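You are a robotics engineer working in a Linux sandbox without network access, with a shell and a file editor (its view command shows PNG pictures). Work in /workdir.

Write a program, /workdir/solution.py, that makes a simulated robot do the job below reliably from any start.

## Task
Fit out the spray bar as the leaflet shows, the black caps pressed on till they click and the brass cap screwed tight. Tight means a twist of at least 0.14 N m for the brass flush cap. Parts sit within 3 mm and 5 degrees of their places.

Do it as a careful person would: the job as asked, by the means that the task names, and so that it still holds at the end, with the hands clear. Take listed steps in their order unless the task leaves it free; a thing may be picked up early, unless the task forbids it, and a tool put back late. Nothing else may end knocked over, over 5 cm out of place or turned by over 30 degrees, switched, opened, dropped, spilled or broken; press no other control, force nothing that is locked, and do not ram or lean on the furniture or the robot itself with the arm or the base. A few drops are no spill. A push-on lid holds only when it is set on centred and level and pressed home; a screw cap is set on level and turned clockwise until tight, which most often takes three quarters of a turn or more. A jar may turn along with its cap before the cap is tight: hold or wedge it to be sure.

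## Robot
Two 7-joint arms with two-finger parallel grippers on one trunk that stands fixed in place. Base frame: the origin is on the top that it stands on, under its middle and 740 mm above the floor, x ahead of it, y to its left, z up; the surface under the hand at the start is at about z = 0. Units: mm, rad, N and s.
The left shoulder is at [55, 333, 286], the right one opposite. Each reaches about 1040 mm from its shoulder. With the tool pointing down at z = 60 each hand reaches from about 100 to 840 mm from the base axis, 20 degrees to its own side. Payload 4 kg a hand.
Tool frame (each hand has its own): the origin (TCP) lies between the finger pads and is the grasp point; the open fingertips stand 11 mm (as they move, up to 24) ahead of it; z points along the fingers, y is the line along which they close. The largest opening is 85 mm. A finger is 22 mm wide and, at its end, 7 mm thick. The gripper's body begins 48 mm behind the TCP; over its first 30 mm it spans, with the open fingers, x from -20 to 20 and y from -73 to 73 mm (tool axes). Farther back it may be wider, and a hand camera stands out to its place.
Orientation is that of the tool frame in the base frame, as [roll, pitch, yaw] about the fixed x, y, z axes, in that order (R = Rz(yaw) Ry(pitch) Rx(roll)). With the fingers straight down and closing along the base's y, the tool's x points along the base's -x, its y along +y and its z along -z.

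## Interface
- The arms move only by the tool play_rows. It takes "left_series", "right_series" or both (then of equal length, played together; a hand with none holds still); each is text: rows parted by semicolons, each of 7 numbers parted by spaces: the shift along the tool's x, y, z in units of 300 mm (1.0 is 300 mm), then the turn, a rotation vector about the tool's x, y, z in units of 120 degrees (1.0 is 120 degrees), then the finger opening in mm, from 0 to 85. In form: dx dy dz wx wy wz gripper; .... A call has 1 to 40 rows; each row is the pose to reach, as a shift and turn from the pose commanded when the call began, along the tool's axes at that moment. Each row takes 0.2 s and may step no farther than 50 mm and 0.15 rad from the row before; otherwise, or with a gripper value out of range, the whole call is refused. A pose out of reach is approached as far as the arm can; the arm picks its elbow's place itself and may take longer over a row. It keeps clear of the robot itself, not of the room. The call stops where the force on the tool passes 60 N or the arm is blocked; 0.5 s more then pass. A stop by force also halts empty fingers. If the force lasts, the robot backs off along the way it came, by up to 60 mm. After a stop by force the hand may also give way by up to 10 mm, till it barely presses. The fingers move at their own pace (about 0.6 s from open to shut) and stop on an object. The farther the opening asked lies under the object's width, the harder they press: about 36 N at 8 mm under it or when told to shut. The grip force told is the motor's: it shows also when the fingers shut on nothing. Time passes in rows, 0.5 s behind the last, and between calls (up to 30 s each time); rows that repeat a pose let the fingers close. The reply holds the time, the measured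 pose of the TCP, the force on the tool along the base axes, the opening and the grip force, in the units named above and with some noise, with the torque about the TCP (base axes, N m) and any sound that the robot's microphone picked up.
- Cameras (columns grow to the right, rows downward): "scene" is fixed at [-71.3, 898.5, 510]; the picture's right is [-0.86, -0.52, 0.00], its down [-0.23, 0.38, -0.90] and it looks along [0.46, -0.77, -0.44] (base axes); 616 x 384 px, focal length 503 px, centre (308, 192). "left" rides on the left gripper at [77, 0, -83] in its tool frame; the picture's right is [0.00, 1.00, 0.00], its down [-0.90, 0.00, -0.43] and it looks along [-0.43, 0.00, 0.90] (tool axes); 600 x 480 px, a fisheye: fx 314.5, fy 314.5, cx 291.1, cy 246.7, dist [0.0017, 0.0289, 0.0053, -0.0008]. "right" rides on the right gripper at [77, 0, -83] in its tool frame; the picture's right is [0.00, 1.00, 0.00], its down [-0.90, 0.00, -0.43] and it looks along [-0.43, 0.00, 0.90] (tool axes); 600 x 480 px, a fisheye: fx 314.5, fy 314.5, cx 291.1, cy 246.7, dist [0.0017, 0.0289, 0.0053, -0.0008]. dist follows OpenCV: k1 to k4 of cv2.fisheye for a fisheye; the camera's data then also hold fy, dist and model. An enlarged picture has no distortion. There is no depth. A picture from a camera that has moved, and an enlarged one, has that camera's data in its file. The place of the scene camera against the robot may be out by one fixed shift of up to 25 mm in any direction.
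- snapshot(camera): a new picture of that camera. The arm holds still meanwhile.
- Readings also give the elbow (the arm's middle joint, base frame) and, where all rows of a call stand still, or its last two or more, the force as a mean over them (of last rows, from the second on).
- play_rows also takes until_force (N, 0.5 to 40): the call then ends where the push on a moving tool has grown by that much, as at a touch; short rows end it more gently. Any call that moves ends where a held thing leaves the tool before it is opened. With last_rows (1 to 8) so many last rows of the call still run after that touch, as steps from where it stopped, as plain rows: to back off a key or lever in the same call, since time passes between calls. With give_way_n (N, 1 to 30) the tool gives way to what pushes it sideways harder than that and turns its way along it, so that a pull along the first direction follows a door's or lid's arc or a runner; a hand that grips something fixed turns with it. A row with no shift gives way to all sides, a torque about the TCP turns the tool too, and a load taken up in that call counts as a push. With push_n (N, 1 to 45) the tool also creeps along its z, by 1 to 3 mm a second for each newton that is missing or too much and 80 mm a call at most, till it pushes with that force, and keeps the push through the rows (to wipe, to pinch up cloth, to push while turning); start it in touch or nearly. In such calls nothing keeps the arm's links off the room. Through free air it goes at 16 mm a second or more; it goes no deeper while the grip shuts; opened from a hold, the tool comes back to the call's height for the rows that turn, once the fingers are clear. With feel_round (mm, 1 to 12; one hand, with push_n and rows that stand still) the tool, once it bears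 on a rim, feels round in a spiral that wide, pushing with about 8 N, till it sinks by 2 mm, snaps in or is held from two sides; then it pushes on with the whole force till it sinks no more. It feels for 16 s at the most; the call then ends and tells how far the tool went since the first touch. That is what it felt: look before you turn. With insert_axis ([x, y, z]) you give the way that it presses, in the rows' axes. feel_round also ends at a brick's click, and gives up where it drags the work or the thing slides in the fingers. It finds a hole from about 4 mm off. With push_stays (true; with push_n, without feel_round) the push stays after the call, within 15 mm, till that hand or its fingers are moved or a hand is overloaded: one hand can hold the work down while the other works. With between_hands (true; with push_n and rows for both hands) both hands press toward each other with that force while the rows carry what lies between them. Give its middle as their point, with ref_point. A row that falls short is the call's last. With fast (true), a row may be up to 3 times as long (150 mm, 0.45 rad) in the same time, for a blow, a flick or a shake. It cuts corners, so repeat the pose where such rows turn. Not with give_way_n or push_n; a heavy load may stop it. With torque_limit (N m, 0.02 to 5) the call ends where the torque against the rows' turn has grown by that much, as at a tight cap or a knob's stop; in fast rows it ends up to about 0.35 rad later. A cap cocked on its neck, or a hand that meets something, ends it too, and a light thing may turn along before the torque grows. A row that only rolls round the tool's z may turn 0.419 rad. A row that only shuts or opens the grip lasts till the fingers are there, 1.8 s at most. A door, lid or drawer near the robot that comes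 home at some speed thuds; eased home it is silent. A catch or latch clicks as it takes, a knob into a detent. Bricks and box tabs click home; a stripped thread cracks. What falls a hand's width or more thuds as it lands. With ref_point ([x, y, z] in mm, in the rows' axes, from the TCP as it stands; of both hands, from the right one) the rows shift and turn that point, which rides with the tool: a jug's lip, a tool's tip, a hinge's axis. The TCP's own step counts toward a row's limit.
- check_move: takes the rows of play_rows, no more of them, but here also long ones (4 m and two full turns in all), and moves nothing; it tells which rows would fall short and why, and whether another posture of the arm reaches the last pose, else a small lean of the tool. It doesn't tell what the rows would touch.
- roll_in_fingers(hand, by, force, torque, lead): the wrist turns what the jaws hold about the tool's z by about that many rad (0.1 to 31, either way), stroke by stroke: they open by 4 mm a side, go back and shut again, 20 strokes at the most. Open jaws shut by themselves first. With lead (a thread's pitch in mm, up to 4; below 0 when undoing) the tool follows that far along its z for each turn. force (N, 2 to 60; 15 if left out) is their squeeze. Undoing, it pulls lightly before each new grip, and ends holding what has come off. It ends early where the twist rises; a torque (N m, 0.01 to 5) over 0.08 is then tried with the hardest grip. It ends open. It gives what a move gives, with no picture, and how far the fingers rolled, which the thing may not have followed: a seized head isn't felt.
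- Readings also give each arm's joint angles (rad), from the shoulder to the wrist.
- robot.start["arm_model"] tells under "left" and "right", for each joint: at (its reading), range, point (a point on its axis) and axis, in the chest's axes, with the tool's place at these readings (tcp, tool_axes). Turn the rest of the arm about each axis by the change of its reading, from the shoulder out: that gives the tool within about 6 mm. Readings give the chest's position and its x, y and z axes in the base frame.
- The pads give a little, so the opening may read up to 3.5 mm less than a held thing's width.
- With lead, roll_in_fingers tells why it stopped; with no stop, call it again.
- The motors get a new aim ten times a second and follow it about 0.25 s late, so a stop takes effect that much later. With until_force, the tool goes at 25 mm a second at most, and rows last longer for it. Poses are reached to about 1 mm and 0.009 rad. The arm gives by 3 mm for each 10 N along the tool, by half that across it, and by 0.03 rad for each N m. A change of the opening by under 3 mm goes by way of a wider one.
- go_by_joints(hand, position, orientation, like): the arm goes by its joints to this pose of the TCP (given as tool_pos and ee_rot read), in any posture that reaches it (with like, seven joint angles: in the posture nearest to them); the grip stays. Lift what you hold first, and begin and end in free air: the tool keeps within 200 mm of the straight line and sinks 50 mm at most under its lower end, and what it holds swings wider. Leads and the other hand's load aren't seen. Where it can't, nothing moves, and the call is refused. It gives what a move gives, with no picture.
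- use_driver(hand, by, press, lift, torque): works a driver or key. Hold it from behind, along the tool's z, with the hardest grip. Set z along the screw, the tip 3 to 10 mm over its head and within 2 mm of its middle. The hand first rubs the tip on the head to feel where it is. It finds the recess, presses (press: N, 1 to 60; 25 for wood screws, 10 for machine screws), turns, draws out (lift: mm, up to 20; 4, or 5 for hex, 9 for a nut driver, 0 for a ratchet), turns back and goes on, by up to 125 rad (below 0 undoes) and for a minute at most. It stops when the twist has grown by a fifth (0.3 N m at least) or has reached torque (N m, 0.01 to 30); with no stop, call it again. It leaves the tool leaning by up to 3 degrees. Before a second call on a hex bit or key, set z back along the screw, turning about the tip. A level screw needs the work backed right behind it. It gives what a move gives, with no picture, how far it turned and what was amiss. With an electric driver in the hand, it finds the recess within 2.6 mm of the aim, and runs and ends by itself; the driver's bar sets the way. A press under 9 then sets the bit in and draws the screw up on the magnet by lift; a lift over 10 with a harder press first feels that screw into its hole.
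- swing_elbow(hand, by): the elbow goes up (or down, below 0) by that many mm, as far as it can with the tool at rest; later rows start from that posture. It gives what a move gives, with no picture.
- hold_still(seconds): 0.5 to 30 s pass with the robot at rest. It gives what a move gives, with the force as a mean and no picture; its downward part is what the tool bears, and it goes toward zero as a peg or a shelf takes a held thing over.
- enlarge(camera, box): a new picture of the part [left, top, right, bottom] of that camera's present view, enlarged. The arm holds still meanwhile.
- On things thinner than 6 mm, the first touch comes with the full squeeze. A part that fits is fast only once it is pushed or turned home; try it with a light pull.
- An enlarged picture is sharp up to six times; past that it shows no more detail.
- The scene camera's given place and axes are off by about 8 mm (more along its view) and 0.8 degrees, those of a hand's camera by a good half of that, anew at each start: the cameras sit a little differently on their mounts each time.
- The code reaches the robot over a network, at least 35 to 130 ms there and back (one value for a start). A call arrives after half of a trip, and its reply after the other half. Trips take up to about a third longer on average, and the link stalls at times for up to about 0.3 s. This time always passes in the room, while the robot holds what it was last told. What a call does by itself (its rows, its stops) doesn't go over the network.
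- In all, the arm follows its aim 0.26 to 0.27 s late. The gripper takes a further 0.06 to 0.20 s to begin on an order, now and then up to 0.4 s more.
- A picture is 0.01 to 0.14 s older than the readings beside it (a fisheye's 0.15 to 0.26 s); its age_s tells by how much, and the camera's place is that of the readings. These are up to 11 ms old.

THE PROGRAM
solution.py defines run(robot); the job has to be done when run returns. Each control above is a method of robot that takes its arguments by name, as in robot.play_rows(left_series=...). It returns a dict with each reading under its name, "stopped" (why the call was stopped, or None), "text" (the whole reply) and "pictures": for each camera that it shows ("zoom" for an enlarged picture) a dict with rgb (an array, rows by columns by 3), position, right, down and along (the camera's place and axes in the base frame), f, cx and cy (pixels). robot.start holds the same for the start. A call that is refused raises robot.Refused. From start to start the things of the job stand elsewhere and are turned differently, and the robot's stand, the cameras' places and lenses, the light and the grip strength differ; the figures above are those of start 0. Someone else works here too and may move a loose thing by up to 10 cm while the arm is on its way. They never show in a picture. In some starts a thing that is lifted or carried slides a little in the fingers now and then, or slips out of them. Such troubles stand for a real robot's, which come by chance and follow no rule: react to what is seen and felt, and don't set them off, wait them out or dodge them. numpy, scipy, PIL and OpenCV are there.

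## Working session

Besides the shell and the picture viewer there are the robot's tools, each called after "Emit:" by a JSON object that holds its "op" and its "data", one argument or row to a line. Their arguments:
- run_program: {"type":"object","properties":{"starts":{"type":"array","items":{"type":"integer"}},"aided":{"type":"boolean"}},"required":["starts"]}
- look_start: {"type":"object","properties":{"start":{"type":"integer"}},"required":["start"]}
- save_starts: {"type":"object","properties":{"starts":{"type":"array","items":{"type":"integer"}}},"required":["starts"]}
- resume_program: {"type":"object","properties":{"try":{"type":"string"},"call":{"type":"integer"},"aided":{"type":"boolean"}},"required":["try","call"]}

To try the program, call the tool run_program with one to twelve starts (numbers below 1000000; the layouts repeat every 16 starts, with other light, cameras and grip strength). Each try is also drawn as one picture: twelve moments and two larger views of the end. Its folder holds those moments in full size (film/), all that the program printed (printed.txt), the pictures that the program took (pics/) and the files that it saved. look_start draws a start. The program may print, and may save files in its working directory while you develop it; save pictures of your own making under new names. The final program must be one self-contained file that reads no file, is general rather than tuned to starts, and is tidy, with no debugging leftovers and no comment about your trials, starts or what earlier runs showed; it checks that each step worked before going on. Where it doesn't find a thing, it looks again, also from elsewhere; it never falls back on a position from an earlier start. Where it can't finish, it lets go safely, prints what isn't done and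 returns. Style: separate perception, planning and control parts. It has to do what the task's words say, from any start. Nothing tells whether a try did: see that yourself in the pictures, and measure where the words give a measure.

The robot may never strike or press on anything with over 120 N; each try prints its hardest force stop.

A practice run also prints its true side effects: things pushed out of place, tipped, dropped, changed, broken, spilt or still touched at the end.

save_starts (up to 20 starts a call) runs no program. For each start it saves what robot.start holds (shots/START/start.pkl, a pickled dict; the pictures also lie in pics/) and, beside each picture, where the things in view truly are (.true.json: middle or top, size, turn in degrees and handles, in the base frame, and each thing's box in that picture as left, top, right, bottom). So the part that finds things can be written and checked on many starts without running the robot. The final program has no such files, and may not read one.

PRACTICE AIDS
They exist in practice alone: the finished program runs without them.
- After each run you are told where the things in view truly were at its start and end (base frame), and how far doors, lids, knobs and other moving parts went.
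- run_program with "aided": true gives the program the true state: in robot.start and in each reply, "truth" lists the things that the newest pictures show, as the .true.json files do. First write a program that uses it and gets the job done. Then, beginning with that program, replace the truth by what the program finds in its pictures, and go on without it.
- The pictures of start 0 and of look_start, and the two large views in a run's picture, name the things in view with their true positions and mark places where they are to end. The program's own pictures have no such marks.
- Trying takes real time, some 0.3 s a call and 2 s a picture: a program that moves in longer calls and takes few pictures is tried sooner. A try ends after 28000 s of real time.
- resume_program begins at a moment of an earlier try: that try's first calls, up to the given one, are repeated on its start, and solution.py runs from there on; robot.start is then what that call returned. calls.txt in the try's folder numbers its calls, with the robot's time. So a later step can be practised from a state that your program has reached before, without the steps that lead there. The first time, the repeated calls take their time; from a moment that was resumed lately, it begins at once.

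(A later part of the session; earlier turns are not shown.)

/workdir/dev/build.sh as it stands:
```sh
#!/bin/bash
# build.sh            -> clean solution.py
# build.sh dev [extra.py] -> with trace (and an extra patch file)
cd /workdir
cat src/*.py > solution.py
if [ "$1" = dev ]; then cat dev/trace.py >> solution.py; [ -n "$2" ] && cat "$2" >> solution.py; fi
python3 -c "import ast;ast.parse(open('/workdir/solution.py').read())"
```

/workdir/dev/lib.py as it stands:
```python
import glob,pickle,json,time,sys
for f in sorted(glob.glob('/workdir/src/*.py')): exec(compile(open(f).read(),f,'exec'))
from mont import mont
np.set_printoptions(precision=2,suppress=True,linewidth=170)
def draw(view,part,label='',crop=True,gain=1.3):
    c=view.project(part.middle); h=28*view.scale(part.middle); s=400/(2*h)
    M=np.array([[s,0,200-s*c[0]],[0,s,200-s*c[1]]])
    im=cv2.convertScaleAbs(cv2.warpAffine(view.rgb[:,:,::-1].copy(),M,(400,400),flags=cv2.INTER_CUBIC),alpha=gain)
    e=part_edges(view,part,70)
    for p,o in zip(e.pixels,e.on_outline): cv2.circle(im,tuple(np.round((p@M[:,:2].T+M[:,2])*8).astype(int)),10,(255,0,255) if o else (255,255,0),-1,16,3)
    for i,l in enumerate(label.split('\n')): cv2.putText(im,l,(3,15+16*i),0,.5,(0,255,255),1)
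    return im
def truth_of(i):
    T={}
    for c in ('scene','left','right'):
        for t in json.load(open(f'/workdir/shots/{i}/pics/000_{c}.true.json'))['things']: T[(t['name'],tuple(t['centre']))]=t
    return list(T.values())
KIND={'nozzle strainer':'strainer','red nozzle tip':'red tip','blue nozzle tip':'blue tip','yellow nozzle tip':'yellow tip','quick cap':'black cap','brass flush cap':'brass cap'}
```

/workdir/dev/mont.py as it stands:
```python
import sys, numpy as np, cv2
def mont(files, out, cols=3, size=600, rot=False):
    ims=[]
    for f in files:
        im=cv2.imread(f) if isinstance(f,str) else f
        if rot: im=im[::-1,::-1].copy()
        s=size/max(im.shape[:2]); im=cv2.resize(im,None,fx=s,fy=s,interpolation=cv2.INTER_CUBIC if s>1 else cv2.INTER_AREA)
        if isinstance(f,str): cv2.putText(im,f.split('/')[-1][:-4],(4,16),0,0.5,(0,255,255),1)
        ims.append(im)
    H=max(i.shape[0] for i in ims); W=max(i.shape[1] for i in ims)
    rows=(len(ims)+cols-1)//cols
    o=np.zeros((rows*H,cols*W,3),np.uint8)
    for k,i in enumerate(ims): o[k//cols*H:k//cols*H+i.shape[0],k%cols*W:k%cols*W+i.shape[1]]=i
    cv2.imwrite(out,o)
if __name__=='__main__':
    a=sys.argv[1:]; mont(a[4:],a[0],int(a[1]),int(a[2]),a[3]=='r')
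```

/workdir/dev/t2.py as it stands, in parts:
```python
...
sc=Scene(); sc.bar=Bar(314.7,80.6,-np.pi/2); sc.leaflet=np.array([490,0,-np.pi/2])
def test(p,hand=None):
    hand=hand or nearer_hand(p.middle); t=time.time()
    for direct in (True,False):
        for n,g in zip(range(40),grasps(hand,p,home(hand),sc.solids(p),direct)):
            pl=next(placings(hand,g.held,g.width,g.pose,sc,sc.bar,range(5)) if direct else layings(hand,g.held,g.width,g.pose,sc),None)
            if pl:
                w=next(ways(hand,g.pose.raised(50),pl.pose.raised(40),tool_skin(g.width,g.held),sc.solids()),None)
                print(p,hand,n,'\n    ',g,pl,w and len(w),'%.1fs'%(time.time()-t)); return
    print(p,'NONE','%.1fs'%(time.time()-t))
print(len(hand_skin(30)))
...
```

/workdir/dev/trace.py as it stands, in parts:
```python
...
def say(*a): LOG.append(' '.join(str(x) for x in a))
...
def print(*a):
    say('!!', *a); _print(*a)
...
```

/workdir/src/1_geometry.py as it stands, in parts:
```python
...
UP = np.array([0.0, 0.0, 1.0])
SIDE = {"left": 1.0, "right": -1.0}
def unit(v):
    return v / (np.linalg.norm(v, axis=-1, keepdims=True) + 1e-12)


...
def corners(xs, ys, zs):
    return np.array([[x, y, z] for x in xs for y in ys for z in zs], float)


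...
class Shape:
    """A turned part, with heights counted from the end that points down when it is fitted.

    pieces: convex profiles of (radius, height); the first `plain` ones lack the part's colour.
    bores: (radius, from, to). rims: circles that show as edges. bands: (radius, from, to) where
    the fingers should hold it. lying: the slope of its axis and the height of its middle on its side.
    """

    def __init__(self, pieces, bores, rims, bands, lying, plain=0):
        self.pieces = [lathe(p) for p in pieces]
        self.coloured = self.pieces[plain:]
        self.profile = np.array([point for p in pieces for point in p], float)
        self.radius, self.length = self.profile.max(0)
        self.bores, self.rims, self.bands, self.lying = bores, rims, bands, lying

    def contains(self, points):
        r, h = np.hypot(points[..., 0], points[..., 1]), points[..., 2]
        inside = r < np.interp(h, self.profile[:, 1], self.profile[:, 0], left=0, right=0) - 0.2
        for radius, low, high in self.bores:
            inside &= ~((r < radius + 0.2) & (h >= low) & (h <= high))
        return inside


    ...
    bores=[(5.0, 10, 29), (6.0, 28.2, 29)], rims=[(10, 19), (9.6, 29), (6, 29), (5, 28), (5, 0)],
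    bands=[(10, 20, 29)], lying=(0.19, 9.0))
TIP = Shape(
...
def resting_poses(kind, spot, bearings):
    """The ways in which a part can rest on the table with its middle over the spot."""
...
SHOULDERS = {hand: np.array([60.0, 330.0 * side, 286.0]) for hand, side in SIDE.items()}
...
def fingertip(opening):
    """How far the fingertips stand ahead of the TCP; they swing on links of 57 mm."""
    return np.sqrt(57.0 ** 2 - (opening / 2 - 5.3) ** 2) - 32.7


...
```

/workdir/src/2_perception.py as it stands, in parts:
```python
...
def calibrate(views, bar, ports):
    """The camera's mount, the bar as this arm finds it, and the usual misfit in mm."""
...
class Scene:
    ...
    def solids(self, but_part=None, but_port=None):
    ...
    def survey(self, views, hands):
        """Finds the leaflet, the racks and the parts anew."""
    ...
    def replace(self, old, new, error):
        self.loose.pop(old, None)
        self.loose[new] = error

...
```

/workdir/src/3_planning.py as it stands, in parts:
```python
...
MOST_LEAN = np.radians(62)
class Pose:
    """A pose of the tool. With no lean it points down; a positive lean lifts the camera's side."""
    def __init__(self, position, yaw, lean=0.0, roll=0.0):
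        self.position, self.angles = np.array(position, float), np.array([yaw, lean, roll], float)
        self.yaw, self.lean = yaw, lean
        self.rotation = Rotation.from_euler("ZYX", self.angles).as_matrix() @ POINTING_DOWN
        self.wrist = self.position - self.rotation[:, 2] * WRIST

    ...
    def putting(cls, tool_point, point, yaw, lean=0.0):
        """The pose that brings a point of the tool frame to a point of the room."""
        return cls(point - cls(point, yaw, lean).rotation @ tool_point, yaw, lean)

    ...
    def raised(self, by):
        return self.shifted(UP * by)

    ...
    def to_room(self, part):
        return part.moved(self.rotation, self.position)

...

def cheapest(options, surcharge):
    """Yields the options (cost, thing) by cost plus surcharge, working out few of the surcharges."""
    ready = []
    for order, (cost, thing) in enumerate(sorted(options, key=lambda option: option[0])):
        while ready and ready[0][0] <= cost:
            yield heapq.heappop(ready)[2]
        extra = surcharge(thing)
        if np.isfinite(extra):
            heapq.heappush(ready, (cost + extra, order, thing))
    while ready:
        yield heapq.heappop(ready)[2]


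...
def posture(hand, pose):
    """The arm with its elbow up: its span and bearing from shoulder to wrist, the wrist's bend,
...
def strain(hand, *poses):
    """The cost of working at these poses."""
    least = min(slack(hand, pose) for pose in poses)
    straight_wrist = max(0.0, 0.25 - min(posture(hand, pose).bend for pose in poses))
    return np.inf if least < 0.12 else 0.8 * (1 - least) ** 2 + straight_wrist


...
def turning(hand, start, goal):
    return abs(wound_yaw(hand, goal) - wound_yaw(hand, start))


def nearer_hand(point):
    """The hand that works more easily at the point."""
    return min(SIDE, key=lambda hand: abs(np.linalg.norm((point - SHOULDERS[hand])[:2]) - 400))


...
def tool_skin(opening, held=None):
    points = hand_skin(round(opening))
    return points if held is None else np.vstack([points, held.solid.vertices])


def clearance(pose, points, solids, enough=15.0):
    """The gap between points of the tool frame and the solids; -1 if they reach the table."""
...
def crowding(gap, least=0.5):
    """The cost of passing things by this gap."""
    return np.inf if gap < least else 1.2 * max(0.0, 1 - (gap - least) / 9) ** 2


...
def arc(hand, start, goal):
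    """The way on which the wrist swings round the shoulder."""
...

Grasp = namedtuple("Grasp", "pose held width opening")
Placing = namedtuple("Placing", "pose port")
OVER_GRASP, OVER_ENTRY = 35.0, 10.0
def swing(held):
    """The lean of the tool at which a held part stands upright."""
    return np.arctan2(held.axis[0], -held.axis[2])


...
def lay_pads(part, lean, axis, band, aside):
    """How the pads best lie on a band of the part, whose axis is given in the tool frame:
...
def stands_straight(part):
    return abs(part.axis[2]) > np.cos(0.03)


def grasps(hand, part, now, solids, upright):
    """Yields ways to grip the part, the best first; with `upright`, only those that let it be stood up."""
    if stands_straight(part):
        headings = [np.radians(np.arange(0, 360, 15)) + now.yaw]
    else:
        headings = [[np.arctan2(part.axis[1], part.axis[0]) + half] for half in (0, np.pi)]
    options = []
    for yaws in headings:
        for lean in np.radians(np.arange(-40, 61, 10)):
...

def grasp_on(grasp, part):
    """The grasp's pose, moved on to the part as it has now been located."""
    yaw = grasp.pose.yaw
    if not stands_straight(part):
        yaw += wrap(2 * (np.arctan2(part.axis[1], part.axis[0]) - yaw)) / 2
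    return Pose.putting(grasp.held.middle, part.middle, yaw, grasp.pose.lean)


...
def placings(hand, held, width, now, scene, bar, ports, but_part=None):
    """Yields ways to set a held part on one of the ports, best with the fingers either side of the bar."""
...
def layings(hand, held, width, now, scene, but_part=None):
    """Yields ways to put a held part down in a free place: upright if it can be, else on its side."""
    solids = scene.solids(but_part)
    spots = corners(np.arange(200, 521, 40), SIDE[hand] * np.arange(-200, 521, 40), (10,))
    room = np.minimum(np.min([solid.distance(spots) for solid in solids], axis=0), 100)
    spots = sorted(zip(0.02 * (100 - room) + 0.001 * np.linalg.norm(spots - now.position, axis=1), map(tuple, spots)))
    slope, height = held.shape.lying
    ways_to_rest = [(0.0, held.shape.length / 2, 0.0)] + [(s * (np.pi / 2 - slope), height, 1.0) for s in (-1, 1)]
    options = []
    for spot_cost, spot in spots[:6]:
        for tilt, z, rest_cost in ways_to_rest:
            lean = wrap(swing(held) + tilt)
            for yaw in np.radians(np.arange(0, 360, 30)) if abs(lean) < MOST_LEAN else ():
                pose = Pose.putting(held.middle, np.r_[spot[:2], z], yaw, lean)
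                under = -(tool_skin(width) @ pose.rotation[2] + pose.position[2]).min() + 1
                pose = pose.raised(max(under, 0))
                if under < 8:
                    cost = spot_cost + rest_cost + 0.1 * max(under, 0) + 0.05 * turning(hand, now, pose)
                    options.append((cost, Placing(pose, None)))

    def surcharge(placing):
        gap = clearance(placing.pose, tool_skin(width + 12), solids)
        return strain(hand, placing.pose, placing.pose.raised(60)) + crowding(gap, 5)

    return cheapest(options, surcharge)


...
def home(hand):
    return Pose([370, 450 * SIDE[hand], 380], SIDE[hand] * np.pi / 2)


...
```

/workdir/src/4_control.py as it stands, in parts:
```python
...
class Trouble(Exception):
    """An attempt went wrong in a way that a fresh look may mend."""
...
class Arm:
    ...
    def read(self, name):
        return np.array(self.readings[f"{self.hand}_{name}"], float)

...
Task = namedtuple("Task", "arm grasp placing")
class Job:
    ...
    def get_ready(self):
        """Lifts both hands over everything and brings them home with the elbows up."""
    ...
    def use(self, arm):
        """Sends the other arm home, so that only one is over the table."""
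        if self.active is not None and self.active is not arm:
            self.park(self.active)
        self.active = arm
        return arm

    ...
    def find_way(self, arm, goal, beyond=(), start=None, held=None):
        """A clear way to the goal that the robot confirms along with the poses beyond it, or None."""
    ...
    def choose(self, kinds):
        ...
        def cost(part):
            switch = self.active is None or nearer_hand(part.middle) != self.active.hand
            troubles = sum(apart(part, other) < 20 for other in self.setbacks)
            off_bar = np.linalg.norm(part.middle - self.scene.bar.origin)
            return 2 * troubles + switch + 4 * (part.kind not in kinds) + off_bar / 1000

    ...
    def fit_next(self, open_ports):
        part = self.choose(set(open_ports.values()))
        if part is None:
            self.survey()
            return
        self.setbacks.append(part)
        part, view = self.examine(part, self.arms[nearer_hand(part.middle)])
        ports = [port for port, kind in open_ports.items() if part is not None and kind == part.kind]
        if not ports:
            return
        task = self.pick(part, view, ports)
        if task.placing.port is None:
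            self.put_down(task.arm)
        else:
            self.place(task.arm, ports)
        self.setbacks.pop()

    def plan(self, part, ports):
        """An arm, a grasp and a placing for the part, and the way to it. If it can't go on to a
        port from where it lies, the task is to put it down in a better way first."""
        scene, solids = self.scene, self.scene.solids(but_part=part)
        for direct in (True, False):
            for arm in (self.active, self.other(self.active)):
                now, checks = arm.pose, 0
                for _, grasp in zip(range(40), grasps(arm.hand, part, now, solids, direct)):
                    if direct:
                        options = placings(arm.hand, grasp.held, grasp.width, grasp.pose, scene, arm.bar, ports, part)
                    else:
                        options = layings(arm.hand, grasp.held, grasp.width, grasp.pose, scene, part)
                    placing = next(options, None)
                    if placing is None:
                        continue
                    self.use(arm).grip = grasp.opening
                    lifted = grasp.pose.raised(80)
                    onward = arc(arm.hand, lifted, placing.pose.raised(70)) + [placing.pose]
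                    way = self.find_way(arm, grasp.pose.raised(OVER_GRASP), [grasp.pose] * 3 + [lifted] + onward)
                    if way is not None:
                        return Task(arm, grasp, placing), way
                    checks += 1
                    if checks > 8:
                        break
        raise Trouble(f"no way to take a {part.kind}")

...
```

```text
black cap[ 380. -200.    0.][0. 0. 1.] right 0 
     Grasp(pose=[ 380. -200.   30.][-90.   0.   0.], held=black cap[ 0.  0. 30.][ 0.  0. -1.], width=30, opening=44) Placing(pose=[314.7  11.6  85.3][-90.   0.   0.], port=4) 6 0.2s
black cap[ 380. -200.   26.][-0. -0. -1.] right 0 
     Grasp(pose=[ 380.  -192.2   27.1][-90. -40.   0.], held=black cap[-5.3  0.   5.9][ 0.64 -0.    0.77], width=30, opening=44) Placing(pose=[ 367.  -172.2   24.5][300.  50.   0.], port=None) 13 0.3s
black cap[ 367. -200.   15.][1. 0. 0.] right 0 
     Grasp(pose=[ 386.4 -200.    34.4][180. -10.   0.], held=black cap[-15.8   0.   22.5][ 0.98 -0.   -0.17], width=30, opening=44) Placing(pose=[ 366.4 -200.    34.4][180. -10.   0.], port=None) 1 0.3s
black cap[ 385.4 -211.8   15. ][-0.42  0.91  0.  ] right 0 
     Grasp(pose=[ 374.8 -188.7   28.9][295. -30.   0.], held=black cap[-15.1   0.   24.7][ 0.87 -0.   -0.5 ], width=30, opening=44) Placing(pose=[314.7  89.7  80.7][-90.  60.   0.], port=2) 15 0.1s
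black cap[ 388.5 -190.2   15. ][-0.65 -0.76  0.  ] right 0 
     Grasp(pose=[ 375.8 -204.9   34.4][-131.   10.    0.], held=black cap[15.8  0.  22.5][-0.98 -0.   -0.17], width=30, opening=44) Placing(pose=[ 360.  -206.4   34.4][270.  10.   0.], port=None) 6 0.2s
brass cap[ 380. -200.    0.][0. 0. 1.] right 0 
     Grasp(pose=[ 380. -200.   29.][-90.   0.   0.], held=brass cap[ 0.  0. 29.][ 0.  0. -1.], width=26.6, opening=40.6) Placing(pose=[314.7  11.6  88. ][-90.   0.   0.], port=4) 6 0.2s
brass cap[ 380. -200.   21.][-0. -0. -1.] right 0 
     Grasp(pose=[ 380.  -191.1   27.1][-90. -40.   0.], held=brass cap[-2.9  0.  10.4][ 0.64 -0.    0.77], width=26.6, opening=40.6) Placing(pose=[ 368.3 -174.4   24.7][300.  50.   0.], port=None) 13 0.3s
brass cap[ 369.5 -200.    13.3][1. 0. 0.] right 0 
     Grasp(pose=[ 386.7 -200.    33. ][180. -10.   0.], held=brass cap[-13.6   0.   22.4][ 0.98 -0.   -0.17], width=26.6, opening=40.6) Placing(pose=[ 366.7 -200.    33. ][180. -10.   0.], port=None) 1 0.3s
brass cap[ 384.4 -209.5   13.3][-0.42  0.91  0.  ] right 0 
     Grasp(pose=[ 373.8 -186.5   28. ][115.  30.   0.], held=brass cap[14.6  0.  25.4][-0.87  0.   -0.5 ], width=26.6, opening=40.6) Placing(pose=[318.5  -2.6  84.3][105. -60.   0.], port=4) 15 0.1s
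brass cap[ 386.9 -192.1   13.3][-0.65 -0.76  0.  ] right 0 
     Grasp(pose=[ 375.6 -205.1   33. ][-131.   10.    0.], held=brass cap[13.6  0.  22.4][-0.98 -0.   -0.17], width=26.6, opening=40.6) Placing(pose=[ 360.  -206.7   33. ][270.  10.   0.], port=None) 6 0.2s
black cap[ 53. -79.   0.][0. 0. 1.] left 0 
     Grasp(pose=[ 53. -79.  30.][120.   0.   0.], held=black cap[ 0.  0. 30.][ 0.  0. -1.], width=30, opening=44) Placing(pose=[314.7  11.6  85.3][90.  0.  0.], port=4) 7 0.2s
black cap[ 84. -67.   0.][0. 0. 1.] left 0 
     Grasp(pose=[ 84. -67.  30.][120.   0.   0.], held=black cap[ 0.  0. 30.][ 0.  0. -1.], width=30, opening=44) Placing(pose=[314.7  11.6  85.3][90.  0.  0.], port=4) 6 0.2s
black cap[146. 330.   0.][0. 0. 1.] right 0 
     Grasp(pose=[152.3 328.3  32.3][165. -20.   0.], held=black cap[ 5.   0.  32.6][-0.34  0.   -0.94], width=30, opening=44) Placing(pose=[314.7 189.1  87.6][ 90. -20.   0.], port=0) 11 0.8s
black cap[127. 273.   0.][0. 0. 1.] right 0 
     Grasp(pose=[133.3 271.3  32.3][165. -20.   0.], held=black cap[ 5.   0.  32.6][-0.34  0.   -0.94], width=30, opening=44) Placing(pose=[314.7 189.1  87.6][ 90. -20.   0.], port=0) 11 0.8s
black cap[ 95. 227.   0.][0. 0. 1.] right 0 
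     Grasp(pose=[ 96.6 224.3  32.2][120. -10.   0.], held=black cap[ 2.5  0.  32.2][-0.17  0.   -0.98], width=30, opening=44) Placing(pose=[314.7 146.5  87.5][ 90. -10.   0.], port=1) 6 0.5s
black cap[ 140. -305.    0.][0. 0. 1.] left 0 
     Grasp(pose=[ 146.5 -305.    32.3][180. -20.   0.], held=black cap[ 5.   0.  32.6][-0.34 -0.   -0.94], width=30, opening=44) Placing(pose=[314.7   5.1  87.6][ 90. -20.   0.], port=4) 13 0.8s
black cap[ 169. -228.    0.][0. 0. 1.] left 0 
     Grasp(pose=[ 169. -228.   30.][90.  0.  0.], held=black cap[ 0.  0. 30.][ 0.  0. -1.], width=30, opening=44) Placing(pose=[314.7  11.6  85.3][90.  0.  0.], port=4) 7 0.2s
black cap[347.2  80.    0. ][0. 0. 1.] left 0 
     Grasp(pose=[355.4  80.   32.3][180. -10.   0.], held=black cap[-2.5  0.  33.2][-0.17  0.   -0.98], width=30, opening=44) Placing(pose=[314.7  65.8  87.6][-90. -10.   0.], port=3) 15 0.9s
black cap[ 718. -250.    0.][0. 0. 1.] right 0 
     Grasp(pose=[ 710.4 -257.6   27.4][225.  50.   0.], held=black cap[-14.1   0.   25.8][ 0.77  0.   -0.64], width=30, opening=37) Placing(pose=[314.7  46.9  82.7][-90.  50.   0.], port=3) 29 2.7s
black cap[451. 618.   0.][0. 0. 1.] left 0 
     Grasp(pose=[451. 618.  30.][90.  0.  0.], held=black cap[ 0.  0. 30.][ 0.  0. -1.], width=30, opening=44) Placing(pose=[314.7 195.6  85.3][90.  0.  0.], port=0) 10 0.3s
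[('left', [[314.7 -34.4  82.7][139.   0.   0.]]), ('right', [[314.7 -34.4  82.7][-41.   0.   0.]])]
[('left', [[314.7 -34.4  82.7][139.   0.   0.]]), ('right', [[314.7 -34.4  82.7][-41.   0.   0.]])]
left [371.1 101.1 253.4][20.  0.  0.]
left [311.3  94.2 108.4][-110.    0.    0.]
left [267.7  86.5 153.4][-160.    0.    0.]
left [311.3 113.  108.4][110.   0.   0.]
right [371.1  60.1 253.4][-20.   0.   0.]
right [318.1  94.2 108.4][-70.   0.   0.]
right [361.7  86.5 153.4][-20.   0.   0.]
right [311.3 113.  108.4][110.   0.   0.]
```

```bash
cd /workdir && python3 - <<'E'
p='src/1_geometry.py'; s=open(p).read()
s=s.replace('''    the fingers should hold it. lying: the slope of its axis and the height of its middle on its side.
''','''    the fingers should hold it; by spare_bands it can be turned over but not fitted.
    lying: the slope of its axis and the height of its middle when it lies on its side.
''')
s=s.replace("def __init__(self, pieces, bores, rims, bands, lying, plain=0):","def __init__(self, pieces, bores, rims, bands, lying, plain=0, spare_bands=()):")
s=s.replace("        self.bores, self.rims, self.bands, self.lying = bores, rims, bands, lying\n","        self.bores, self.rims, self.lying = bores, rims, lying\n        self.bands, self.spare_bands = bands, list(spare_bands)\n")
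s=s.replace("bands=[(10, 20, 29)], lying","bands=[(10, 20, 29)], spare_bands=[(6.2, 2, 17)], lying")
open(p,'w').write(s)

p='src/3_planning.py'; s=open(p).read()
s=s.replace('''def cheapest(options, surcharge):
    """Yields the options (cost, thing) by cost plus surcharge, working out few of the surcharges."""
    ready = []
    for order, (cost, thing) in enumerate(sorted(options, key=lambda option: option[0])):
        while ready and ready[0][0] <= cost:
            yield heapq.heappop(ready)[2]
        extra = surcharge(thing)
        if np.isfinite(extra):
            heapq.heappush(ready, (cost + extra, order, thing))
    while ready:
        yield heapq.heappop(ready)[2]
''','''def cheapest(options, surcharge):
    """Yields the options (cost, thing) by cost plus surcharge, working out few of the surcharges."""
    ready = []
    for order, (cost, thing) in enumerate(sorted(options, key=lambda option: option[0])):
        while ready and ready[0][0] <= cost:
            yield heapq.heappop(ready)[2]
        extra = surcharge(thing)
        if np.isfinite(extra):
            heapq.heappush(ready, (cost + extra, order, thing))
    while ready:
        yield heapq.heappop(ready)[2]
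''')
s=s.replace('''def nearer_hand(point):
    """The hand that works more easily at the point."""
    return min(SIDE, key=lambda hand: abs(np.linalg.norm((point - SHOULDERS[hand])[:2]) - 400))
''','''def hand_for(point, busy):
    """The hand on the point's side; near the middle, the one that is busy already."""
    return busy if abs(point[1]) < 130 else "left" if point[1] > 0 else "right"
''')
a=s.index('def grasps('); b=s.index('def grasp_on(')
s=s[:a]+'''def holds(part, yaw, direct):
    """Yields (cost, lean, the part in the tool frame, its width) for grips with this heading."""
    for lean in np.radians(np.arange(-40, 61, 10)):
        axis = unit(part.axis @ Pose(UP, yaw, lean).rotation * [1, 0, 1])
        leans = np.abs([lean, np.arctan2(axis[0], -axis[2])])
        if direct and leans[1] > MOST_LEAN:
            continue
        for band in part.shape.bands + ([] if direct else part.shape.spare_bands):
            for aside in (0, -5, 5):
                laid = lay_pads(part, lean, axis, band, aside)
                if laid is not None:
                    yield laid[0] + 0.3 * leans.sum() + 0.6 * leans @ leans, lean, laid[1], 2 * band[0]


def grasps(part, poses_now, busy, solids, direct):
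    """Yields ways for either hand to grip the part, the best first. Direct ones let it be stood upright."""
    if stands_straight(part):
        headings = [np.radians(np.arange(0, 360, 15)) + poses_now[busy].yaw]
    else:
        headings = [[np.arctan2(part.axis[1], part.axis[0]) + half] for half in (0, np.pi)]
    options = []
    for yaws in headings:
        for cost, lean, held, width in holds(part, yaws[0], direct):
            for yaw in yaws:
                pose = Pose.putting(held.middle, part.middle, yaw, lean)
                options += [(cost + tight + 0.4 * (hand != busy), Grasp(hand, pose, held, width, width + room))
                            for room, tight in ((14, 0), (7, 0.3)) for hand in SIDE]

    def surcharge(grasp):
        poses = [grasp.pose, grasp.pose.raised(OVER_GRASP), grasp.pose.raised(80)]
        cost = strain(grasp.hand, *poses)
        if np.isfinite(cost):
            gap = min(clearance(pose, tool_skin(grasp.opening), solids) for pose in poses)
            cost += crowding(min(gap, clearance(grasp.pose, tool_skin(grasp.width), solids)))
            cost += 0.05 * turning(grasp.hand, poses_now[grasp.hand], grasp.pose)
        return cost

    return cheapest(options, surcharge)


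'''+s[b:]
s=s.replace('namedtuple("Grasp", "pose held width opening")','namedtuple("Grasp", "hand pose held width opening")')
s=s.replace('''    straight_wrist = max(0.0, 0.25 - min(posture(hand, pose).bend for pose in poses))
    return np.inf if least < 0.12 else 0.8 * (1 - least) ** 2 + straight_wrist
''','''    if least < 0.12:
        return np.inf
    straight_wrist = max(0.0, 0.25 - min(posture(hand, pose).bend for pose in poses))
    crossing_over = max(0.0, -SIDE[hand] * poses[0].wrist[1] - 150) / 200
    return 0.8 * (1 - least) ** 2 + straight_wrist + crossing_over
''')
s=s.replace('''    """Yields ways to put a held part down in a free place: upright if it can be, else on its side."""''','''    """Yields ways to put a held part down in a free place: upright if it can be, else on its side
    with its top towards the arm, from where it is easily stood up."""''')
s=s.replace('''                    cost = spot_cost + rest_cost + 0.1 * max(under, 0) + 0.05 * turning(hand, now, pose)
''','''                    away = pose.to_room(held).axis @ unit((spot - SHOULDERS[hand]) * [1, 1, 0])
                    cost = spot_cost + rest_cost + away + 0.1 * max(under, 0) + 0.05 * turning(hand, now, pose)
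''').replace("(s * (np.pi / 2 - slope), height, 1.0)","(s * (np.pi / 2 - slope), height, 2.0)")
s=s.replace("spots = corners(np.arange(200, 521, 40), SIDE[hand] * np.arange(-200, 521, 40), (10,))","spots = corners(np.arange(180, 481, 30), SIDE[hand] * np.arange(-100, 461, 30), (10,))\n    spots = spots[np.linalg.norm((spots - SHOULDERS[hand])[:, :2], axis=1) > 330]")
s=s.replace("for spot_cost, spot in spots[:6]:","for spot_cost, spot in spots[:24:3]:")
open(p,'w').write(s)

p='src/4_control.py'; s=open(p).read()
a=s.index("        scene, solids = self.scene, self.scene.solids(but_part=part)\n"); b=s.index('        raise Trouble(f"no way to take a')
s=s[:a]+'''        scene, solids = self.scene, self.scene.solids(but_part=part)
        for direct in (True, False):
            refusals, poses_now = 0, {hand: arm.pose for hand, arm in self.arms.items()}
            for _, grasp in zip(range(80), grasps(part, poses_now, self.active.hand, solids, direct)):
                arm = self.arms[grasp.hand]
                if direct:
                    options = placings(arm.hand, grasp.held, grasp.width, grasp.pose, scene, arm.bar, ports, part)
                else:
                    options = layings(arm.hand, grasp.held, grasp.width, grasp.pose, scene, part)
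                placing = next(options, None)
                if placing is None:
                    continue
                self.use(arm).grip = grasp.opening
                lifted = grasp.pose.raised(80)
                onward = arc(arm.hand, lifted, placing.pose.raised(70)) + [placing.pose]
                way = self.find_way(arm, grasp.pose.raised(OVER_GRASP), [grasp.pose] * 3 + [lifted] + onward)
                if way is not None:
                    return Task(arm, grasp, placing), way
                refusals += 1
                if refusals > 12:
                    break
'''+s[b:]
s=s.replace("switch = self.active is None or nearer_hand(part.middle) != self.active.hand","switch = hand_for(part.middle, self.active.hand) != self.active.hand")
s=s.replace("self.arms[nearer_hand(part.middle)]","self.arms[hand_for(part.middle, self.active.hand)]")
open(p,'w').write(s)
p='dev/t2.py'; s=open(p).read()
s=s.replace("hand=hand or nearer_hand(p.middle)","hand=hand or hand_for(p.middle,'right')").replace("grasps(hand,p,home(hand),sc.solids(p),direct)):","grasps(p,{h:home(h) for h in SIDE},hand,sc.solids(p),direct)):\n            hand=g.hand")
s=s.replace("print(p,hand,n,'\\n    ',g,pl,","print(p,n,'|',*g,'|',*pl,")
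open(p,'w').write(s)
E
cd dev && python3 t2.py | head -32
```

```text
2672
strainer[ 380. -200.    0.][0. 0. 1.] 0 | right [ 380.  -200.    44.1][-90.   0.   0.] strainer[ 0.   0.  44.1][ 0.  0. -1.] 20 34 | [314.7  11.6  88.5][-90.   0.   0.] 4 6 0.2s
strainer[ 380. -200.   29.][-0. -0. -1.] 1 | left [ 383.9 -185.6   33.3][75. 60.  0.] strainer[ 3.7  0.  15. ][-0.87  0.    0.5 ] 12.4 26.4 | [441.3 350.   26.6][180. -41.   0.] None 29 0.7s
strainer[ 365.8 -200.     6.3][0.98 0.   0.19] 0 | right [ 403.6 -200.    28.3][ 0. 20.  0.] strainer[28.   0.  33.7][-0.86  0.   -0.51] 20 34 | [318.5  -2.4  85.7][105. -59.   0.] 4 38 0.2s
strainer[ 385.9 -212.9    6.3][-0.41  0.89  0.19] 0 | right [ 370.2 -178.5   28.3][295. -20.   0.] strainer[-28.    0.   33.7][ 0.86 -0.   -0.51] 20 34 | [314.7  43.1  85.7][-90.  59.   0.] 3 14 0.1s
strainer[ 389.3 -189.2    6.3][-0.64 -0.74  0.19] 0 | left [ 364.6 -217.9   28.3][ 49. -20.   0.] strainer[-28.    0.   33.7][ 0.86 -0.   -0.51] 20 34 | [314.7  26.1  85.7][90. 59.  0.] 4 14 0.2s
red tip[ 380. -200.    0.][0. 0. 1.] 0 | right [ 380. -200.   35.][-90.   0.   0.] red tip[ 0.  0. 35.][ 0.  0. -1.] 13.0 27.0 | [314.7  11.6 102.2][-90.   0.   0.] 4 6 0.3s
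red tip[ 380.  -200.    25.7][-0. -0. -1.] 0 | left [ 382.4 -191.1   23.5][75. 60.  0.] red tip[6.5 0.  6.9][-0.87  0.    0.5 ] 20 34 | [184.  -16.9  27.1][120. -15.   0.] None 12 0.4s
red tip[ 367.6 -200.    12. ][ 0.97  0.   -0.26] 0 | right [ 392.9 -200.    27.7][180. -10.   0.] red tip[-22.2   0.   19.9][ 1.   -0.    0.09] 13.0 27.0 | [ 353.6 -181.2   27.7][ 60. -10.   0.] None 17 0.4s
red tip[ 385.2 -211.3   12. ][-0.4   0.88 -0.26] 0 | left [ 376.2 -191.8   25.9][115.  50.   0.] red tip[ 3.1  0.  25.4][-0.82  0.   -0.58] 20 34 | [314.7 214.6  84.4][-90. -55.   0.] 0 28 0.1s
red tip[ 388.1 -190.6   12. ][-0.63 -0.73 -0.26] 0 | right [ 371.6 -209.7   27.7][-131.   10.    0.] red tip[22.2  0.  19.9][-1.    0.    0.09] 13.0 27.0 | [ 467.1 -320.    27.7][180.  10.   0.] None 7 0.4s
black cap[ 380. -200.    0.][0. 0. 1.] 0 | right [ 380. -200.   30.][-90.   0.   0.] black cap[ 0.  0. 30.][ 0.  0. -1.] 30 44 | [314.7  11.6  85.3][-90.   0.   0.] 4 6 0.2s
black cap[ 380. -200.   26.][-0. -0. -1.] 0 | left [ 383.6 -186.4   23.1][75. 60.  0.] black cap[ 9.6  0.  10.7][-0.87  0.    0.5 ] 30 44 | [185.  -18.7  29.1][120. -30.   0.] None 16 0.4s
black cap[ 367. -200.   15.][1. 0. 0.] 0 | right [ 386.4 -200.    34.4][180. -10.   0.] black cap[-15.8   0.   22.5][ 0.98 -0.   -0.17] 30 44 | [ 356.8 -175.6   34.4][ 60. -10.   0.] None 17 0.3s
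black cap[ 385.4 -211.8   15. ][-0.42  0.91  0.  ] 0 | right [ 374.8 -188.7   28.9][295. -30.   0.] black cap[-15.1   0.   24.7][ 0.87 -0.   -0.5 ] 30 44 | [314.7  89.7  80.7][-90.  60.   0.] 2 15 0.1s
black cap[ 388.5 -190.2   15. ][-0.65 -0.76  0.  ] 0 | left [ 371.9 -209.4   28.9][ 49. -30.   0.] black cap[-15.1   0.   24.7][ 0.87  0.   -0.5 ] 30 44 | [314.7  25.5  80.7][90. 60.  0.] 4 14 0.2s
brass cap[ 380. -200.    0.][0. 0. 1.] 0 | right [ 380. -200.   29.][-90.   0.   0.] brass cap[ 0.  0. 29.][ 0.  0. -1.] 26.6 40.6 | [314.7  11.6  88. ][-90.   0.   0.] 4 6 0.2s
brass cap[ 380. -200.   21.][-0. -0. -1.] 0 | right [ 380.  -191.1   27.1][-90. -40.   0.] brass cap[-2.9  0.  10.4][ 0.64 -0.    0.77] 26.6 40.6 | [ 488.3 -394.4   24.7][300.  50.   0.] None 13 0.3s
brass cap[ 369.5 -200.    13.3][1. 0. 0.] 0 | right [ 386.7 -200.    33. ][180. -10.   0.] brass cap[-13.6   0.   22.4][ 0.98 -0.   -0.17] 26.6 40.6 | [ 356.6 -175.8   33. ][ 60. -10.   0.] None 17 0.3s
brass cap[ 384.4 -209.5   13.3][-0.42  0.91  0.  ] 0 | right [ 373.8 -186.5   28. ][115.  30.   0.] brass cap[14.6  0.  25.4][-0.87  0.   -0.5 ] 26.6 40.6 | [318.5  -2.6  84.3][105. -60.   0.] 4 15 0.1s
brass cap[ 386.9 -192.1   13.3][-0.65 -0.76  0.  ] 0 | left [ 370.3 -211.2   28. ][ 49. -30.   0.] brass cap[-14.6   0.   25.4][ 0.87  0.   -0.5 ] 26.6 40.6 | [314.7  26.3  84.3][90. 60.  0.] 4 14 0.1s
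black cap[ 53. -79.   0.][0. 0. 1.] 0 | left [ 53. -79.  30.][120.   0.   0.] black cap[ 0.  0. 30.][ 0.  0. -1.] 30 44 | [314.7  11.6  85.3][90.  0.  0.] 4 7 0.4s
black cap[ 84. -67.   0.][0. 0. 1.] 0 | right [ 87.  -66.2  32.2][195. -10.   0.] black cap[ 2.5  0.  32.2][-0.17  0.   -0.98] 30 44 | [314.7  14.7  87.5][-90. -10.   0.] 4 11 0.3s
black cap[146. 330.   0.][0. 0. 1.] 0 | left [152.1 326.5  30.7][150. -40.   0.] black cap[14.3  0.  28.1][-0.64 -0.   -0.77] 30 44 | [314.7 188.5  86. ][ 90. -40.   0.] 0 9 1.5s
black cap[127. 273.   0.][0. 0. 1.] 0 | right [130.2 267.4  32.3][120. -20.   0.] black cap[ 5.   0.  32.6][-0.34 -0.   -0.94] 30 44 | [314.7 189.1  87.6][ 90. -20.   0.] 0 5 1.5s
black cap[ 95. 227.   0.][0. 0. 1.] 0 | right [ 96.6 224.3  32.2][120. -10.   0.] black cap[ 2.5  0.  32.2][-0.17  0.   -0.98] 30 44 | [314.7 146.5  87.5][ 90. -10.   0.] 1 6 1.1s
black cap[ 140. -305.    0.][0. 0. 1.] 0 | right [ 145.  -300.    30.7][225. -40.   0.] black cap[14.3  0.  28.1][-0.64  0.   -0.77] 30 44 | [316.5   4.8  86. ][105. -40.   0.] 4 17 1.7s
black cap[ 169. -228.    0.][0. 0. 1.] 0 | left [ 169.  -224.9   32.2][90. 10.  0.] black cap[-2.5  0.  32.2][ 0.17  0.   -0.98] 30 44 | [314.7  14.7  87.5][90. 10.  0.] 4 7 0.5s
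black cap[347.2  80.    0. ][0. 0. 1.] 0 | right [355.4  80.   32.3][180. -10.   0.] black cap[-2.5  0.  33.2][-0.17  0.   -0.98] 30 44 | [314.7  65.8  87.6][-90. -10.   0.] 3 15 1.1s
black cap[ 718. -250.    0.][0. 0. 1.] 0 | right [ 710.4 -257.6   27.4][225.  50.   0.] black cap[-14.1   0.   25.8][ 0.77  0.   -0.64] 30 37 | [314.7  46.9  82.7][-90.  50.   0.] 3 29 3.0s
black cap[451. 618.   0.][0. 0. 1.] 0 | left [451. 618.  30.][90.  0.  0.] black cap[ 0.  0. 30.][ 0.  0. -1.] 30 44 | [314.7 195.6  85.3][90.  0.  0.] 0 10 0.1s
[('left', [[314.7 -34.4  82.7][139.   0.   0.]]), ('right', [[314.7 -34.4  82.7][-41.   0.   0.]])]
```

```bash
cd /workdir/dev && python3 - <<'E'
from lib import *
for k in ('strainer','red tip','black cap'):
    p=resting_poses(k,np.array([380,-200.]),[2])[2]
    for c,lean,held,w in holds(p,2,True):
        tip=fingertip(w); h=((corners((-11,11),(0,),(tip,))-held.foot)@held.axis).min()
        print(k,round(c,2),round(np.degrees(lean)),round(np.degrees(swing(held))),held.foot,w,'lowest pad h',round(h,1))
E
```

```text
strainer 1.64 20 -59 [28.03  0.   33.68] 20 lowest pad h 19.5
strainer 1.99 20 -59 [28.03  0.   33.68] 20 lowest pad h 19.5
strainer 1.69 20 -59 [28.03  0.   33.68] 20 lowest pad h 19.5
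strainer 1.6 30 -49 [22.02  0.   38.14] 20 lowest pad h 17.5
strainer 1.95 30 -49 [22.02  0.   38.14] 20 lowest pad h 17.5
strainer 1.74 30 -49 [22.02  0.   38.14] 20 lowest pad h 17.5
strainer 1.55 40 -39 [15.96  0.   41.12] 20 lowest pad h 16.3
strainer 1.9 40 -39 [15.96  0.   41.12] 20 lowest pad h 16.3
strainer 1.87 40 -39 [15.96  0.   41.12] 20 lowest pad h 16.3
strainer 1.57 50 -29 [10.92  0.   43.51] 20 lowest pad h 16.9
strainer 1.86 50 -29 [ 6.92  0.   43.51] 20 lowest pad h 15.0
strainer 1.92 50 -29 [10.92  0.   43.51] 20 lowest pad h 16.9
strainer 1.64 60 -19 [ 6.02  0.   44.76] 20 lowest pad h 17.9
strainer 1.84 60 -19 [ 3.02  0.   44.76] 20 lowest pad h 16.9
strainer 1.99 60 -19 [ 6.02  0.   44.76] 20 lowest pad h 17.9
red tip 2.75 50 -55 [ 3.14  0.   25.42] 20 lowest pad h -5.7
red tip 2.92 50 -55 [ 3.14  0.   25.42] 20 lowest pad h -5.7
red tip 3.1 50 -55 [ 3.14  0.   25.42] 20 lowest pad h -5.7
red tip 2.74 60 -45 [ 1.79  0.   26.42] 20 lowest pad h -4.9
red tip 2.88 60 -45 [ 1.79  0.   26.42] 20 lowest pad h -4.9
red tip 3.09 60 -45 [ 1.79  0.   26.42] 20 lowest pad h -4.9
black cap 1.46 30 -60 [15.06  0.   24.72] 30 lowest pad h 4.1
black cap 1.81 30 -60 [15.06  0.   24.72] 30 lowest pad h 4.1
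black cap 1.54 30 -60 [17.56  0.   26.22] 30 lowest pad h 7.1
black cap 1.45 40 -50 [12.11  0.   25.79] 30 lowest pad h 2.3
black cap 1.8 40 -50 [12.11  0.   25.79] 30 lowest pad h 2.3
black cap 1.55 40 -50 [15.61  0.   28.79] 30 lowest pad h 6.9
black cap 1.47 50 -40 [11.82  0.   30.58] 30 lowest pad h 6.0
black cap 1.82 50 -40 [11.82  0.   30.58] 30 lowest pad h 6.0
black cap 1.64 50 -40 [12.82  0.   31.58] 30 lowest pad h 7.4
black cap 1.5 60 -30 [ 7.25  0.   32.53] 30 lowest pad h 6.0
black cap 1.82 60 -30 [ 2.25  0.   36.03] 30 lowest pad h 6.5
black cap 1.73 60 -30 [ 9.25  0.   32.53] 30 lowest pad h 7.0
```

```bash
cd /workdir && cat > dev/x_survey.py <<'E'

def _only(self):
    self.get_ready(); self.survey()
    for arm in sorted(self.arms.values(), key=lambda arm: arm is not self.active): self.calibrate(arm)
    say('offs', [a.offset for a in self.arms.values()])
Job.run = _only
Job.withdraw = lambda s: None
Job.unfinished = lambda s: ['(survey only)']
E
dev/build.sh dev dev/x_survey.py
```

```text
(no output)
```

Emit:
{"op": "run_program", "data": {
  "starts": [7,12,8]
}}

```text
start 7: the program ran to its end; ended at 28 s after 15 calls; force stops 0; side effects: none; picture: runs/007_start7/film.png
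truly, at the start (base frame, mm): nozzle strainer middle [451.0, 618.0, 15.0], turned 18.0 degrees; red nozzle tip middle [317.0, -397.0, 13.0], turned -179.0 degrees; nozzle strainer middle [260.0, 421.0, 15.0], turned 150.0 degrees; blue nozzle tip middle [251.0, -309.0, 13.0], turned -111.0 degrees; nozzle strainer middle [188.0, 258.0, 15.0], turned 6.0 degrees; yellow nozzle tip middle [369.0, 90.0, 13.0], turned 158.0 degrees; nozzle strainer middle [95.0, 227.0, 15.0], turned -120.0 degrees; blue nozzle tip middle [131.0, 181.0, 13.0], turned -69.0 degrees; nozzle strainer middle [371.0, 357.0, 9.0], turned 47.0 degrees; red nozzle tip middle [53.0, -79.0, 13.0], turned 9.0 degrees; quick cap middle [362.0, 159.0, 13.0], turned 56.0 degrees; quick cap middle [301.0, 108.0, 13.0], turned 168.0 degrees; quick cap middle [315.0, 325.0, 13.0], turned -111.0 degrees; quick cap middle [192.0, 167.0, 13.0], turned -39.0 degrees; quick cap middle [280.0, -104.0, 13.0], turned -146.0 degrees; brass flush cap middle [570.0, -154.0, 11.0], turned 152.0 degrees
truly, at the end (base frame, mm): nozzle strainer middle [451.0, 618.0, 15.0], turned 18.0 degrees; red nozzle tip middle [317.0, -397.0, 13.0], turned -179.0 degrees; nozzle strainer middle [260.0, 421.0, 15.0], turned 150.0 degrees; blue nozzle tip middle [251.0, -309.0, 13.0], turned -111.0 degrees; yellow nozzle tip middle [369.0, 90.0, 13.0], turned 158.0 degrees; nozzle strainer middle [95.0, 227.0, 15.0], turned -120.0 degrees; blue nozzle tip middle [131.0, 181.0, 13.0], turned -69.0 degrees; nozzle strainer middle [371.0, 357.0, 9.0], turned 47.0 degrees; red nozzle tip middle [53.0, -79.0, 13.0], turned 9.0 degrees; quick cap middle [362.0, 159.0, 13.0], turned 56.0 degrees; quick cap middle [301.0, 108.0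, 13.0], turned 168.0 degrees; quick cap middle [315.0, 325.0, 13.0], turned -111.0 degrees; quick cap middle [192.0, 167.0, 13.0], turned -39.0 degrees; quick cap middle [280.0, -104.0, 13.0], turned -146.0 degrees; brass flush cap middle [570.0, -154.0, 11.0], turned 152.0 degrees; strainer holder middle [411.0, 394.0, 12.0], turned -98.0 degrees
Traceback (most recent call last):
  File "solution.py", line 2115, in run
    try: _run(rec)
         ~~~~^^^^^
  File "solution.py", line 2043, in run
    job.run()
    ~~~~~~~^^
  File "solution.py", line 2123, in _only
    self.get_ready(); self.survey()
                      ~~~~~~~~~~~^^
  File "solution.py", line 2102, in g
    t = time.process_time(); r = f(self, *a, **k)
                                 ~^^^^^^^^^^^^^^^
  File "solution.py", line 1718, in survey
    self.use(arm).grip = WIDE_OPEN
    ~~~~~~~~^^^^^
  File "solution.py", line 1657, in use
    self.park(self.active)
    ~~~~~~~~~^^^^^^^^^^^^^
  File "solution.py", line 1662, in park
    self.travel(arm, home(arm.hand))
    ~~~~~~~~~~~^^^^^^^^^^^^^^^^^^^^^
  File "solution.py", line 1682, in travel
    arm.move(way)
    ~~~~~~~~^^^^^
  File "solution.py", line 1545, in move
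    raise Trouble(f"the {self.hand} hand did not get there: {reply['stopped'] or 'out of reach'}")
<run_path>.Trouble: the left hand did not get there: out of reach

sim 28 s, real 27 s, cpu 1 s, calls 15

start 12: the program ran to its end; ended at 18 s after 5 calls; force stops 1, the hardest at 60 N; side effects: none; picture: runs/007_start12/film.png
truly, at the start (base frame, mm): nozzle strainer middle [84.0, -67.0, 15.0], turned -97.0 degrees; red nozzle tip middle [519.0, -354.0, 13.0], turned -165.0 degrees; nozzle strainer middle [197.0, -145.0, 15.0], turned 49.0 degrees; blue nozzle tip middle [274.0, -388.0, 13.0], turned -146.0 degrees; nozzle strainer middle [270.0, -241.0, 15.0], turned 112.0 degrees; yellow nozzle tip middle [422.0, -149.0, 13.0], turned -118.0 degrees; nozzle strainer middle [358.0, -216.0, 15.0], turned -77.0 degrees; blue nozzle tip middle [595.0, -523.0, 13.0], turned -59.0 degrees; nozzle strainer middle [190.0, -36.0, 15.0], turned 109.0 degrees; red nozzle tip middle [718.0, -248.0, 13.0], turned -121.0 degrees; quick cap middle [329.0, -7.0, 13.0], turned -114.0 degrees; quick cap middle [452.0, -208.0, 13.0], turned -151.0 degrees; quick cap middle [401.0, -493.0, 13.0], turned -55.0 degrees; quick cap middle [293.0, -323.0, 13.0], turned 3.0 degrees; brass flush cap middle [301.0, -424.0, 11.0], turned -70.0 degrees; leaflet middle [524.0, 5.0, 133.0], turned -44.0 degrees
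truly, at the end (base frame, mm): nozzle strainer middle [84.0, -67.0, 15.0], turned -97.0 degrees; red nozzle tip middle [519.0, -354.0, 13.0], turned -165.0 degrees; nozzle strainer middle [197.0, -145.0, 15.0], turned 49.0 degrees; blue nozzle tip middle [274.0, -388.0, 13.0], turned -146.0 degrees; nozzle strainer middle [270.0, -241.0, 15.0], turned 112.0 degrees; yellow nozzle tip middle [422.0, -149.0, 13.0], turned -118.0 degrees; nozzle strainer middle [358.0, -216.0, 15.0], turned -77.0 degrees; blue nozzle tip middle [595.0, -523.0, 13.0], turned -59.0 degrees; nozzle strainer middle [190.0, -36.0, 15.0], turned 109.0 degrees; red nozzle tip middle [718.0, -248.0, 13.0], turned -121.0 degrees; quick cap middle [329.0, -7.0, 13.0], turned -114.0 degrees; quick cap middle [-28.0, -158.0, 13.0], turned 107.0 degrees; quick cap middle [452.0, -208.0, 13.0], turned -151.0 degrees; quick cap middle [401.0, -493.0, 13.0], turned -55.0 degrees; quick cap middle [293.0, -323.0, 13.0], turned 3.0 degrees; brass flush cap middle [301.0, -424.0, 11.0], turned -70.0 degrees
Traceback (most recent call last):
  File "solution.py", line 2115, in run
    try: _run(rec)
         ~~~~^^^^^
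  File "solution.py", line 2043, in run
    job.run()
    ~~~~~~~^^
  File "solution.py", line 2123, in _only
    self.get_ready(); self.survey()
                      ~~~~~~~~~~~^^
  File "solution.py", line 2102, in g
    t = time.process_time(); r = f(self, *a, **k)
                                 ~^^^^^^^^^^^^^^^
  File "solution.py", line 1720, in survey
    if self.travel_to_any(arm, [pose, pose.shifted([50, 0, 0])]):
       ~~~~~~~~~~~~~~~~~~^^^^^^^^^^^^^^^^^^^^^^^^^^^^^^^^^^^^^^^
  File "solution.py", line 1688, in travel_to_any
    arm.move(way)
    ~~~~~~~~^^^^^
  File "solution.py", line 1545, in move
    raise Trouble(f"the {self.hand} hand did not get there: {reply['stopped'] or 'out of reach'}")
<run_path>.Trouble: the left hand did not get there: stopped in row 4 (left hand): the force on the tool passed its limit at 60 N (the readings are from after the stop); the commanded pose is now the measured one

sim 18 s, real 14 s, cpu 1 s, calls 5

start 8: the program ran to its end; ended at 24 s after 22 calls; force stops 0; side effects: none; picture: runs/007_start8/film.png
truly, at the start (base frame, mm): nozzle strainer middle [557.0, 468.0, 15.0], turned 102.0 degrees; red nozzle tip middle [378.0, -419.0, 13.0], turned 29.0 degrees; nozzle strainer middle [551.0, 372.0, 15.0], turned -172.0 degrees; blue nozzle tip middle [346.0, -370.0, 13.0], turned 4.0 degrees; nozzle strainer middle [146.0, 330.0, 15.0], turned -116.0 degrees; yellow nozzle tip middle [266.0, 94.0, 13.0], turned 152.0 degrees; nozzle strainer middle [425.0, -21.0, 15.0], turned -153.0 degrees; blue nozzle tip middle [273.0, -230.0, 13.0], turned 130.0 degrees; nozzle strainer middle [430.0, 73.0, 15.0], turned 79.0 degrees; red nozzle tip middle [603.0, -145.0, 13.0], turned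 -82.0 degrees; quick cap middle [192.0, 89.0, 13.0], turned -60.0 degrees; quick cap middle [127.0, 273.0, 13.0], turned -106.0 degrees; quick cap middle [238.0, 187.0, 13.0], turned 91.0 degrees; quick cap middle [357.0, -72.0, 13.0], turned 153.0 degrees; quick cap middle [169.0, -228.0, 13.0], turned -57.0 degrees; brass flush cap middle [184.0, 27.0, 11.0], turned 157.0 degrees
truly, at the end (base frame, mm): nozzle strainer middle [557.0, 468.0, 15.0], turned 102.0 degrees; red nozzle tip middle [378.0, -419.0, 13.0], turned 29.0 degrees; nozzle strainer middle [551.0, 372.0, 15.0], turned -172.0 degrees; blue nozzle tip middle [346.0, -370.0, 13.0], turned 4.0 degrees; nozzle strainer middle [146.0, 330.0, 15.0], turned -116.0 degrees; yellow nozzle tip middle [266.0, 94.0, 13.0], turned 152.0 degrees; nozzle strainer middle [425.0, -21.0, 15.0], turned -153.0 degrees; blue nozzle tip middle [273.0, -230.0, 13.0], turned 130.0 degrees; nozzle strainer middle [430.0, 73.0, 15.0], turned 79.0 degrees; red nozzle tip middle [603.0, -145.0, 13.0], turned -82.0 degrees; quick cap middle [192.0, 89.0, 13.0], turned -60.0 degrees; quick cap middle [127.0, 273.0, 13.0], turned -106.0 degrees; quick cap middle [238.0, 187.0, 13.0], turned 91.0 degrees; quick cap middle [357.0, -72.0, 13.0], turned 153.0 degrees; quick cap middle [169.0, -228.0, 13.0], turned -57.0 degrees; brass flush cap middle [184.0, 27.0, 11.0], turned 157.0 degrees
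Traceback (most recent call last):
  File "solution.py", line 2115, in run
    try: _run(rec)
         ~~~~^^^^^
  File "solution.py", line 2043, in run
    job.run()
    ~~~~~~~^^
  File "solution.py", line 2123, in _only
    self.get_ready(); self.survey()
                      ~~~~~~~~~~~^^
  File "solution.py", line 2102, in g
    t = time.process_time(); r = f(self, *a, **k)
                                 ~^^^^^^^^^^^^^^^
  File "solution.py", line 1720, in survey
    if self.travel_to_any(arm, [pose, pose.shifted([50, 0, 0])]):
       ~~~~~~~~~~~~~~~~~~^^^^^^^^^^^^^^^^^^^^^^^^^^^^^^^^^^^^^^^
  File "solution.py", line 1688, in travel_to_any
    arm.move(way)
    ~~~~~~~~^^^^^
  File "solution.py", line 1545, in move
    raise Trouble(f"the {self.hand} hand did not get there: {reply['stopped'] or 'out of reach'}")
<run_path>.Trouble: the right hand did not get there: out of reach

sim 24 s, real 30 s, cpu 1 s, calls 22
```

```bash
cd /workdir; ls runs
```

```text
002_start8
003_start8
004_start7
005_start8
007_start12
007_start7
007_start8
```

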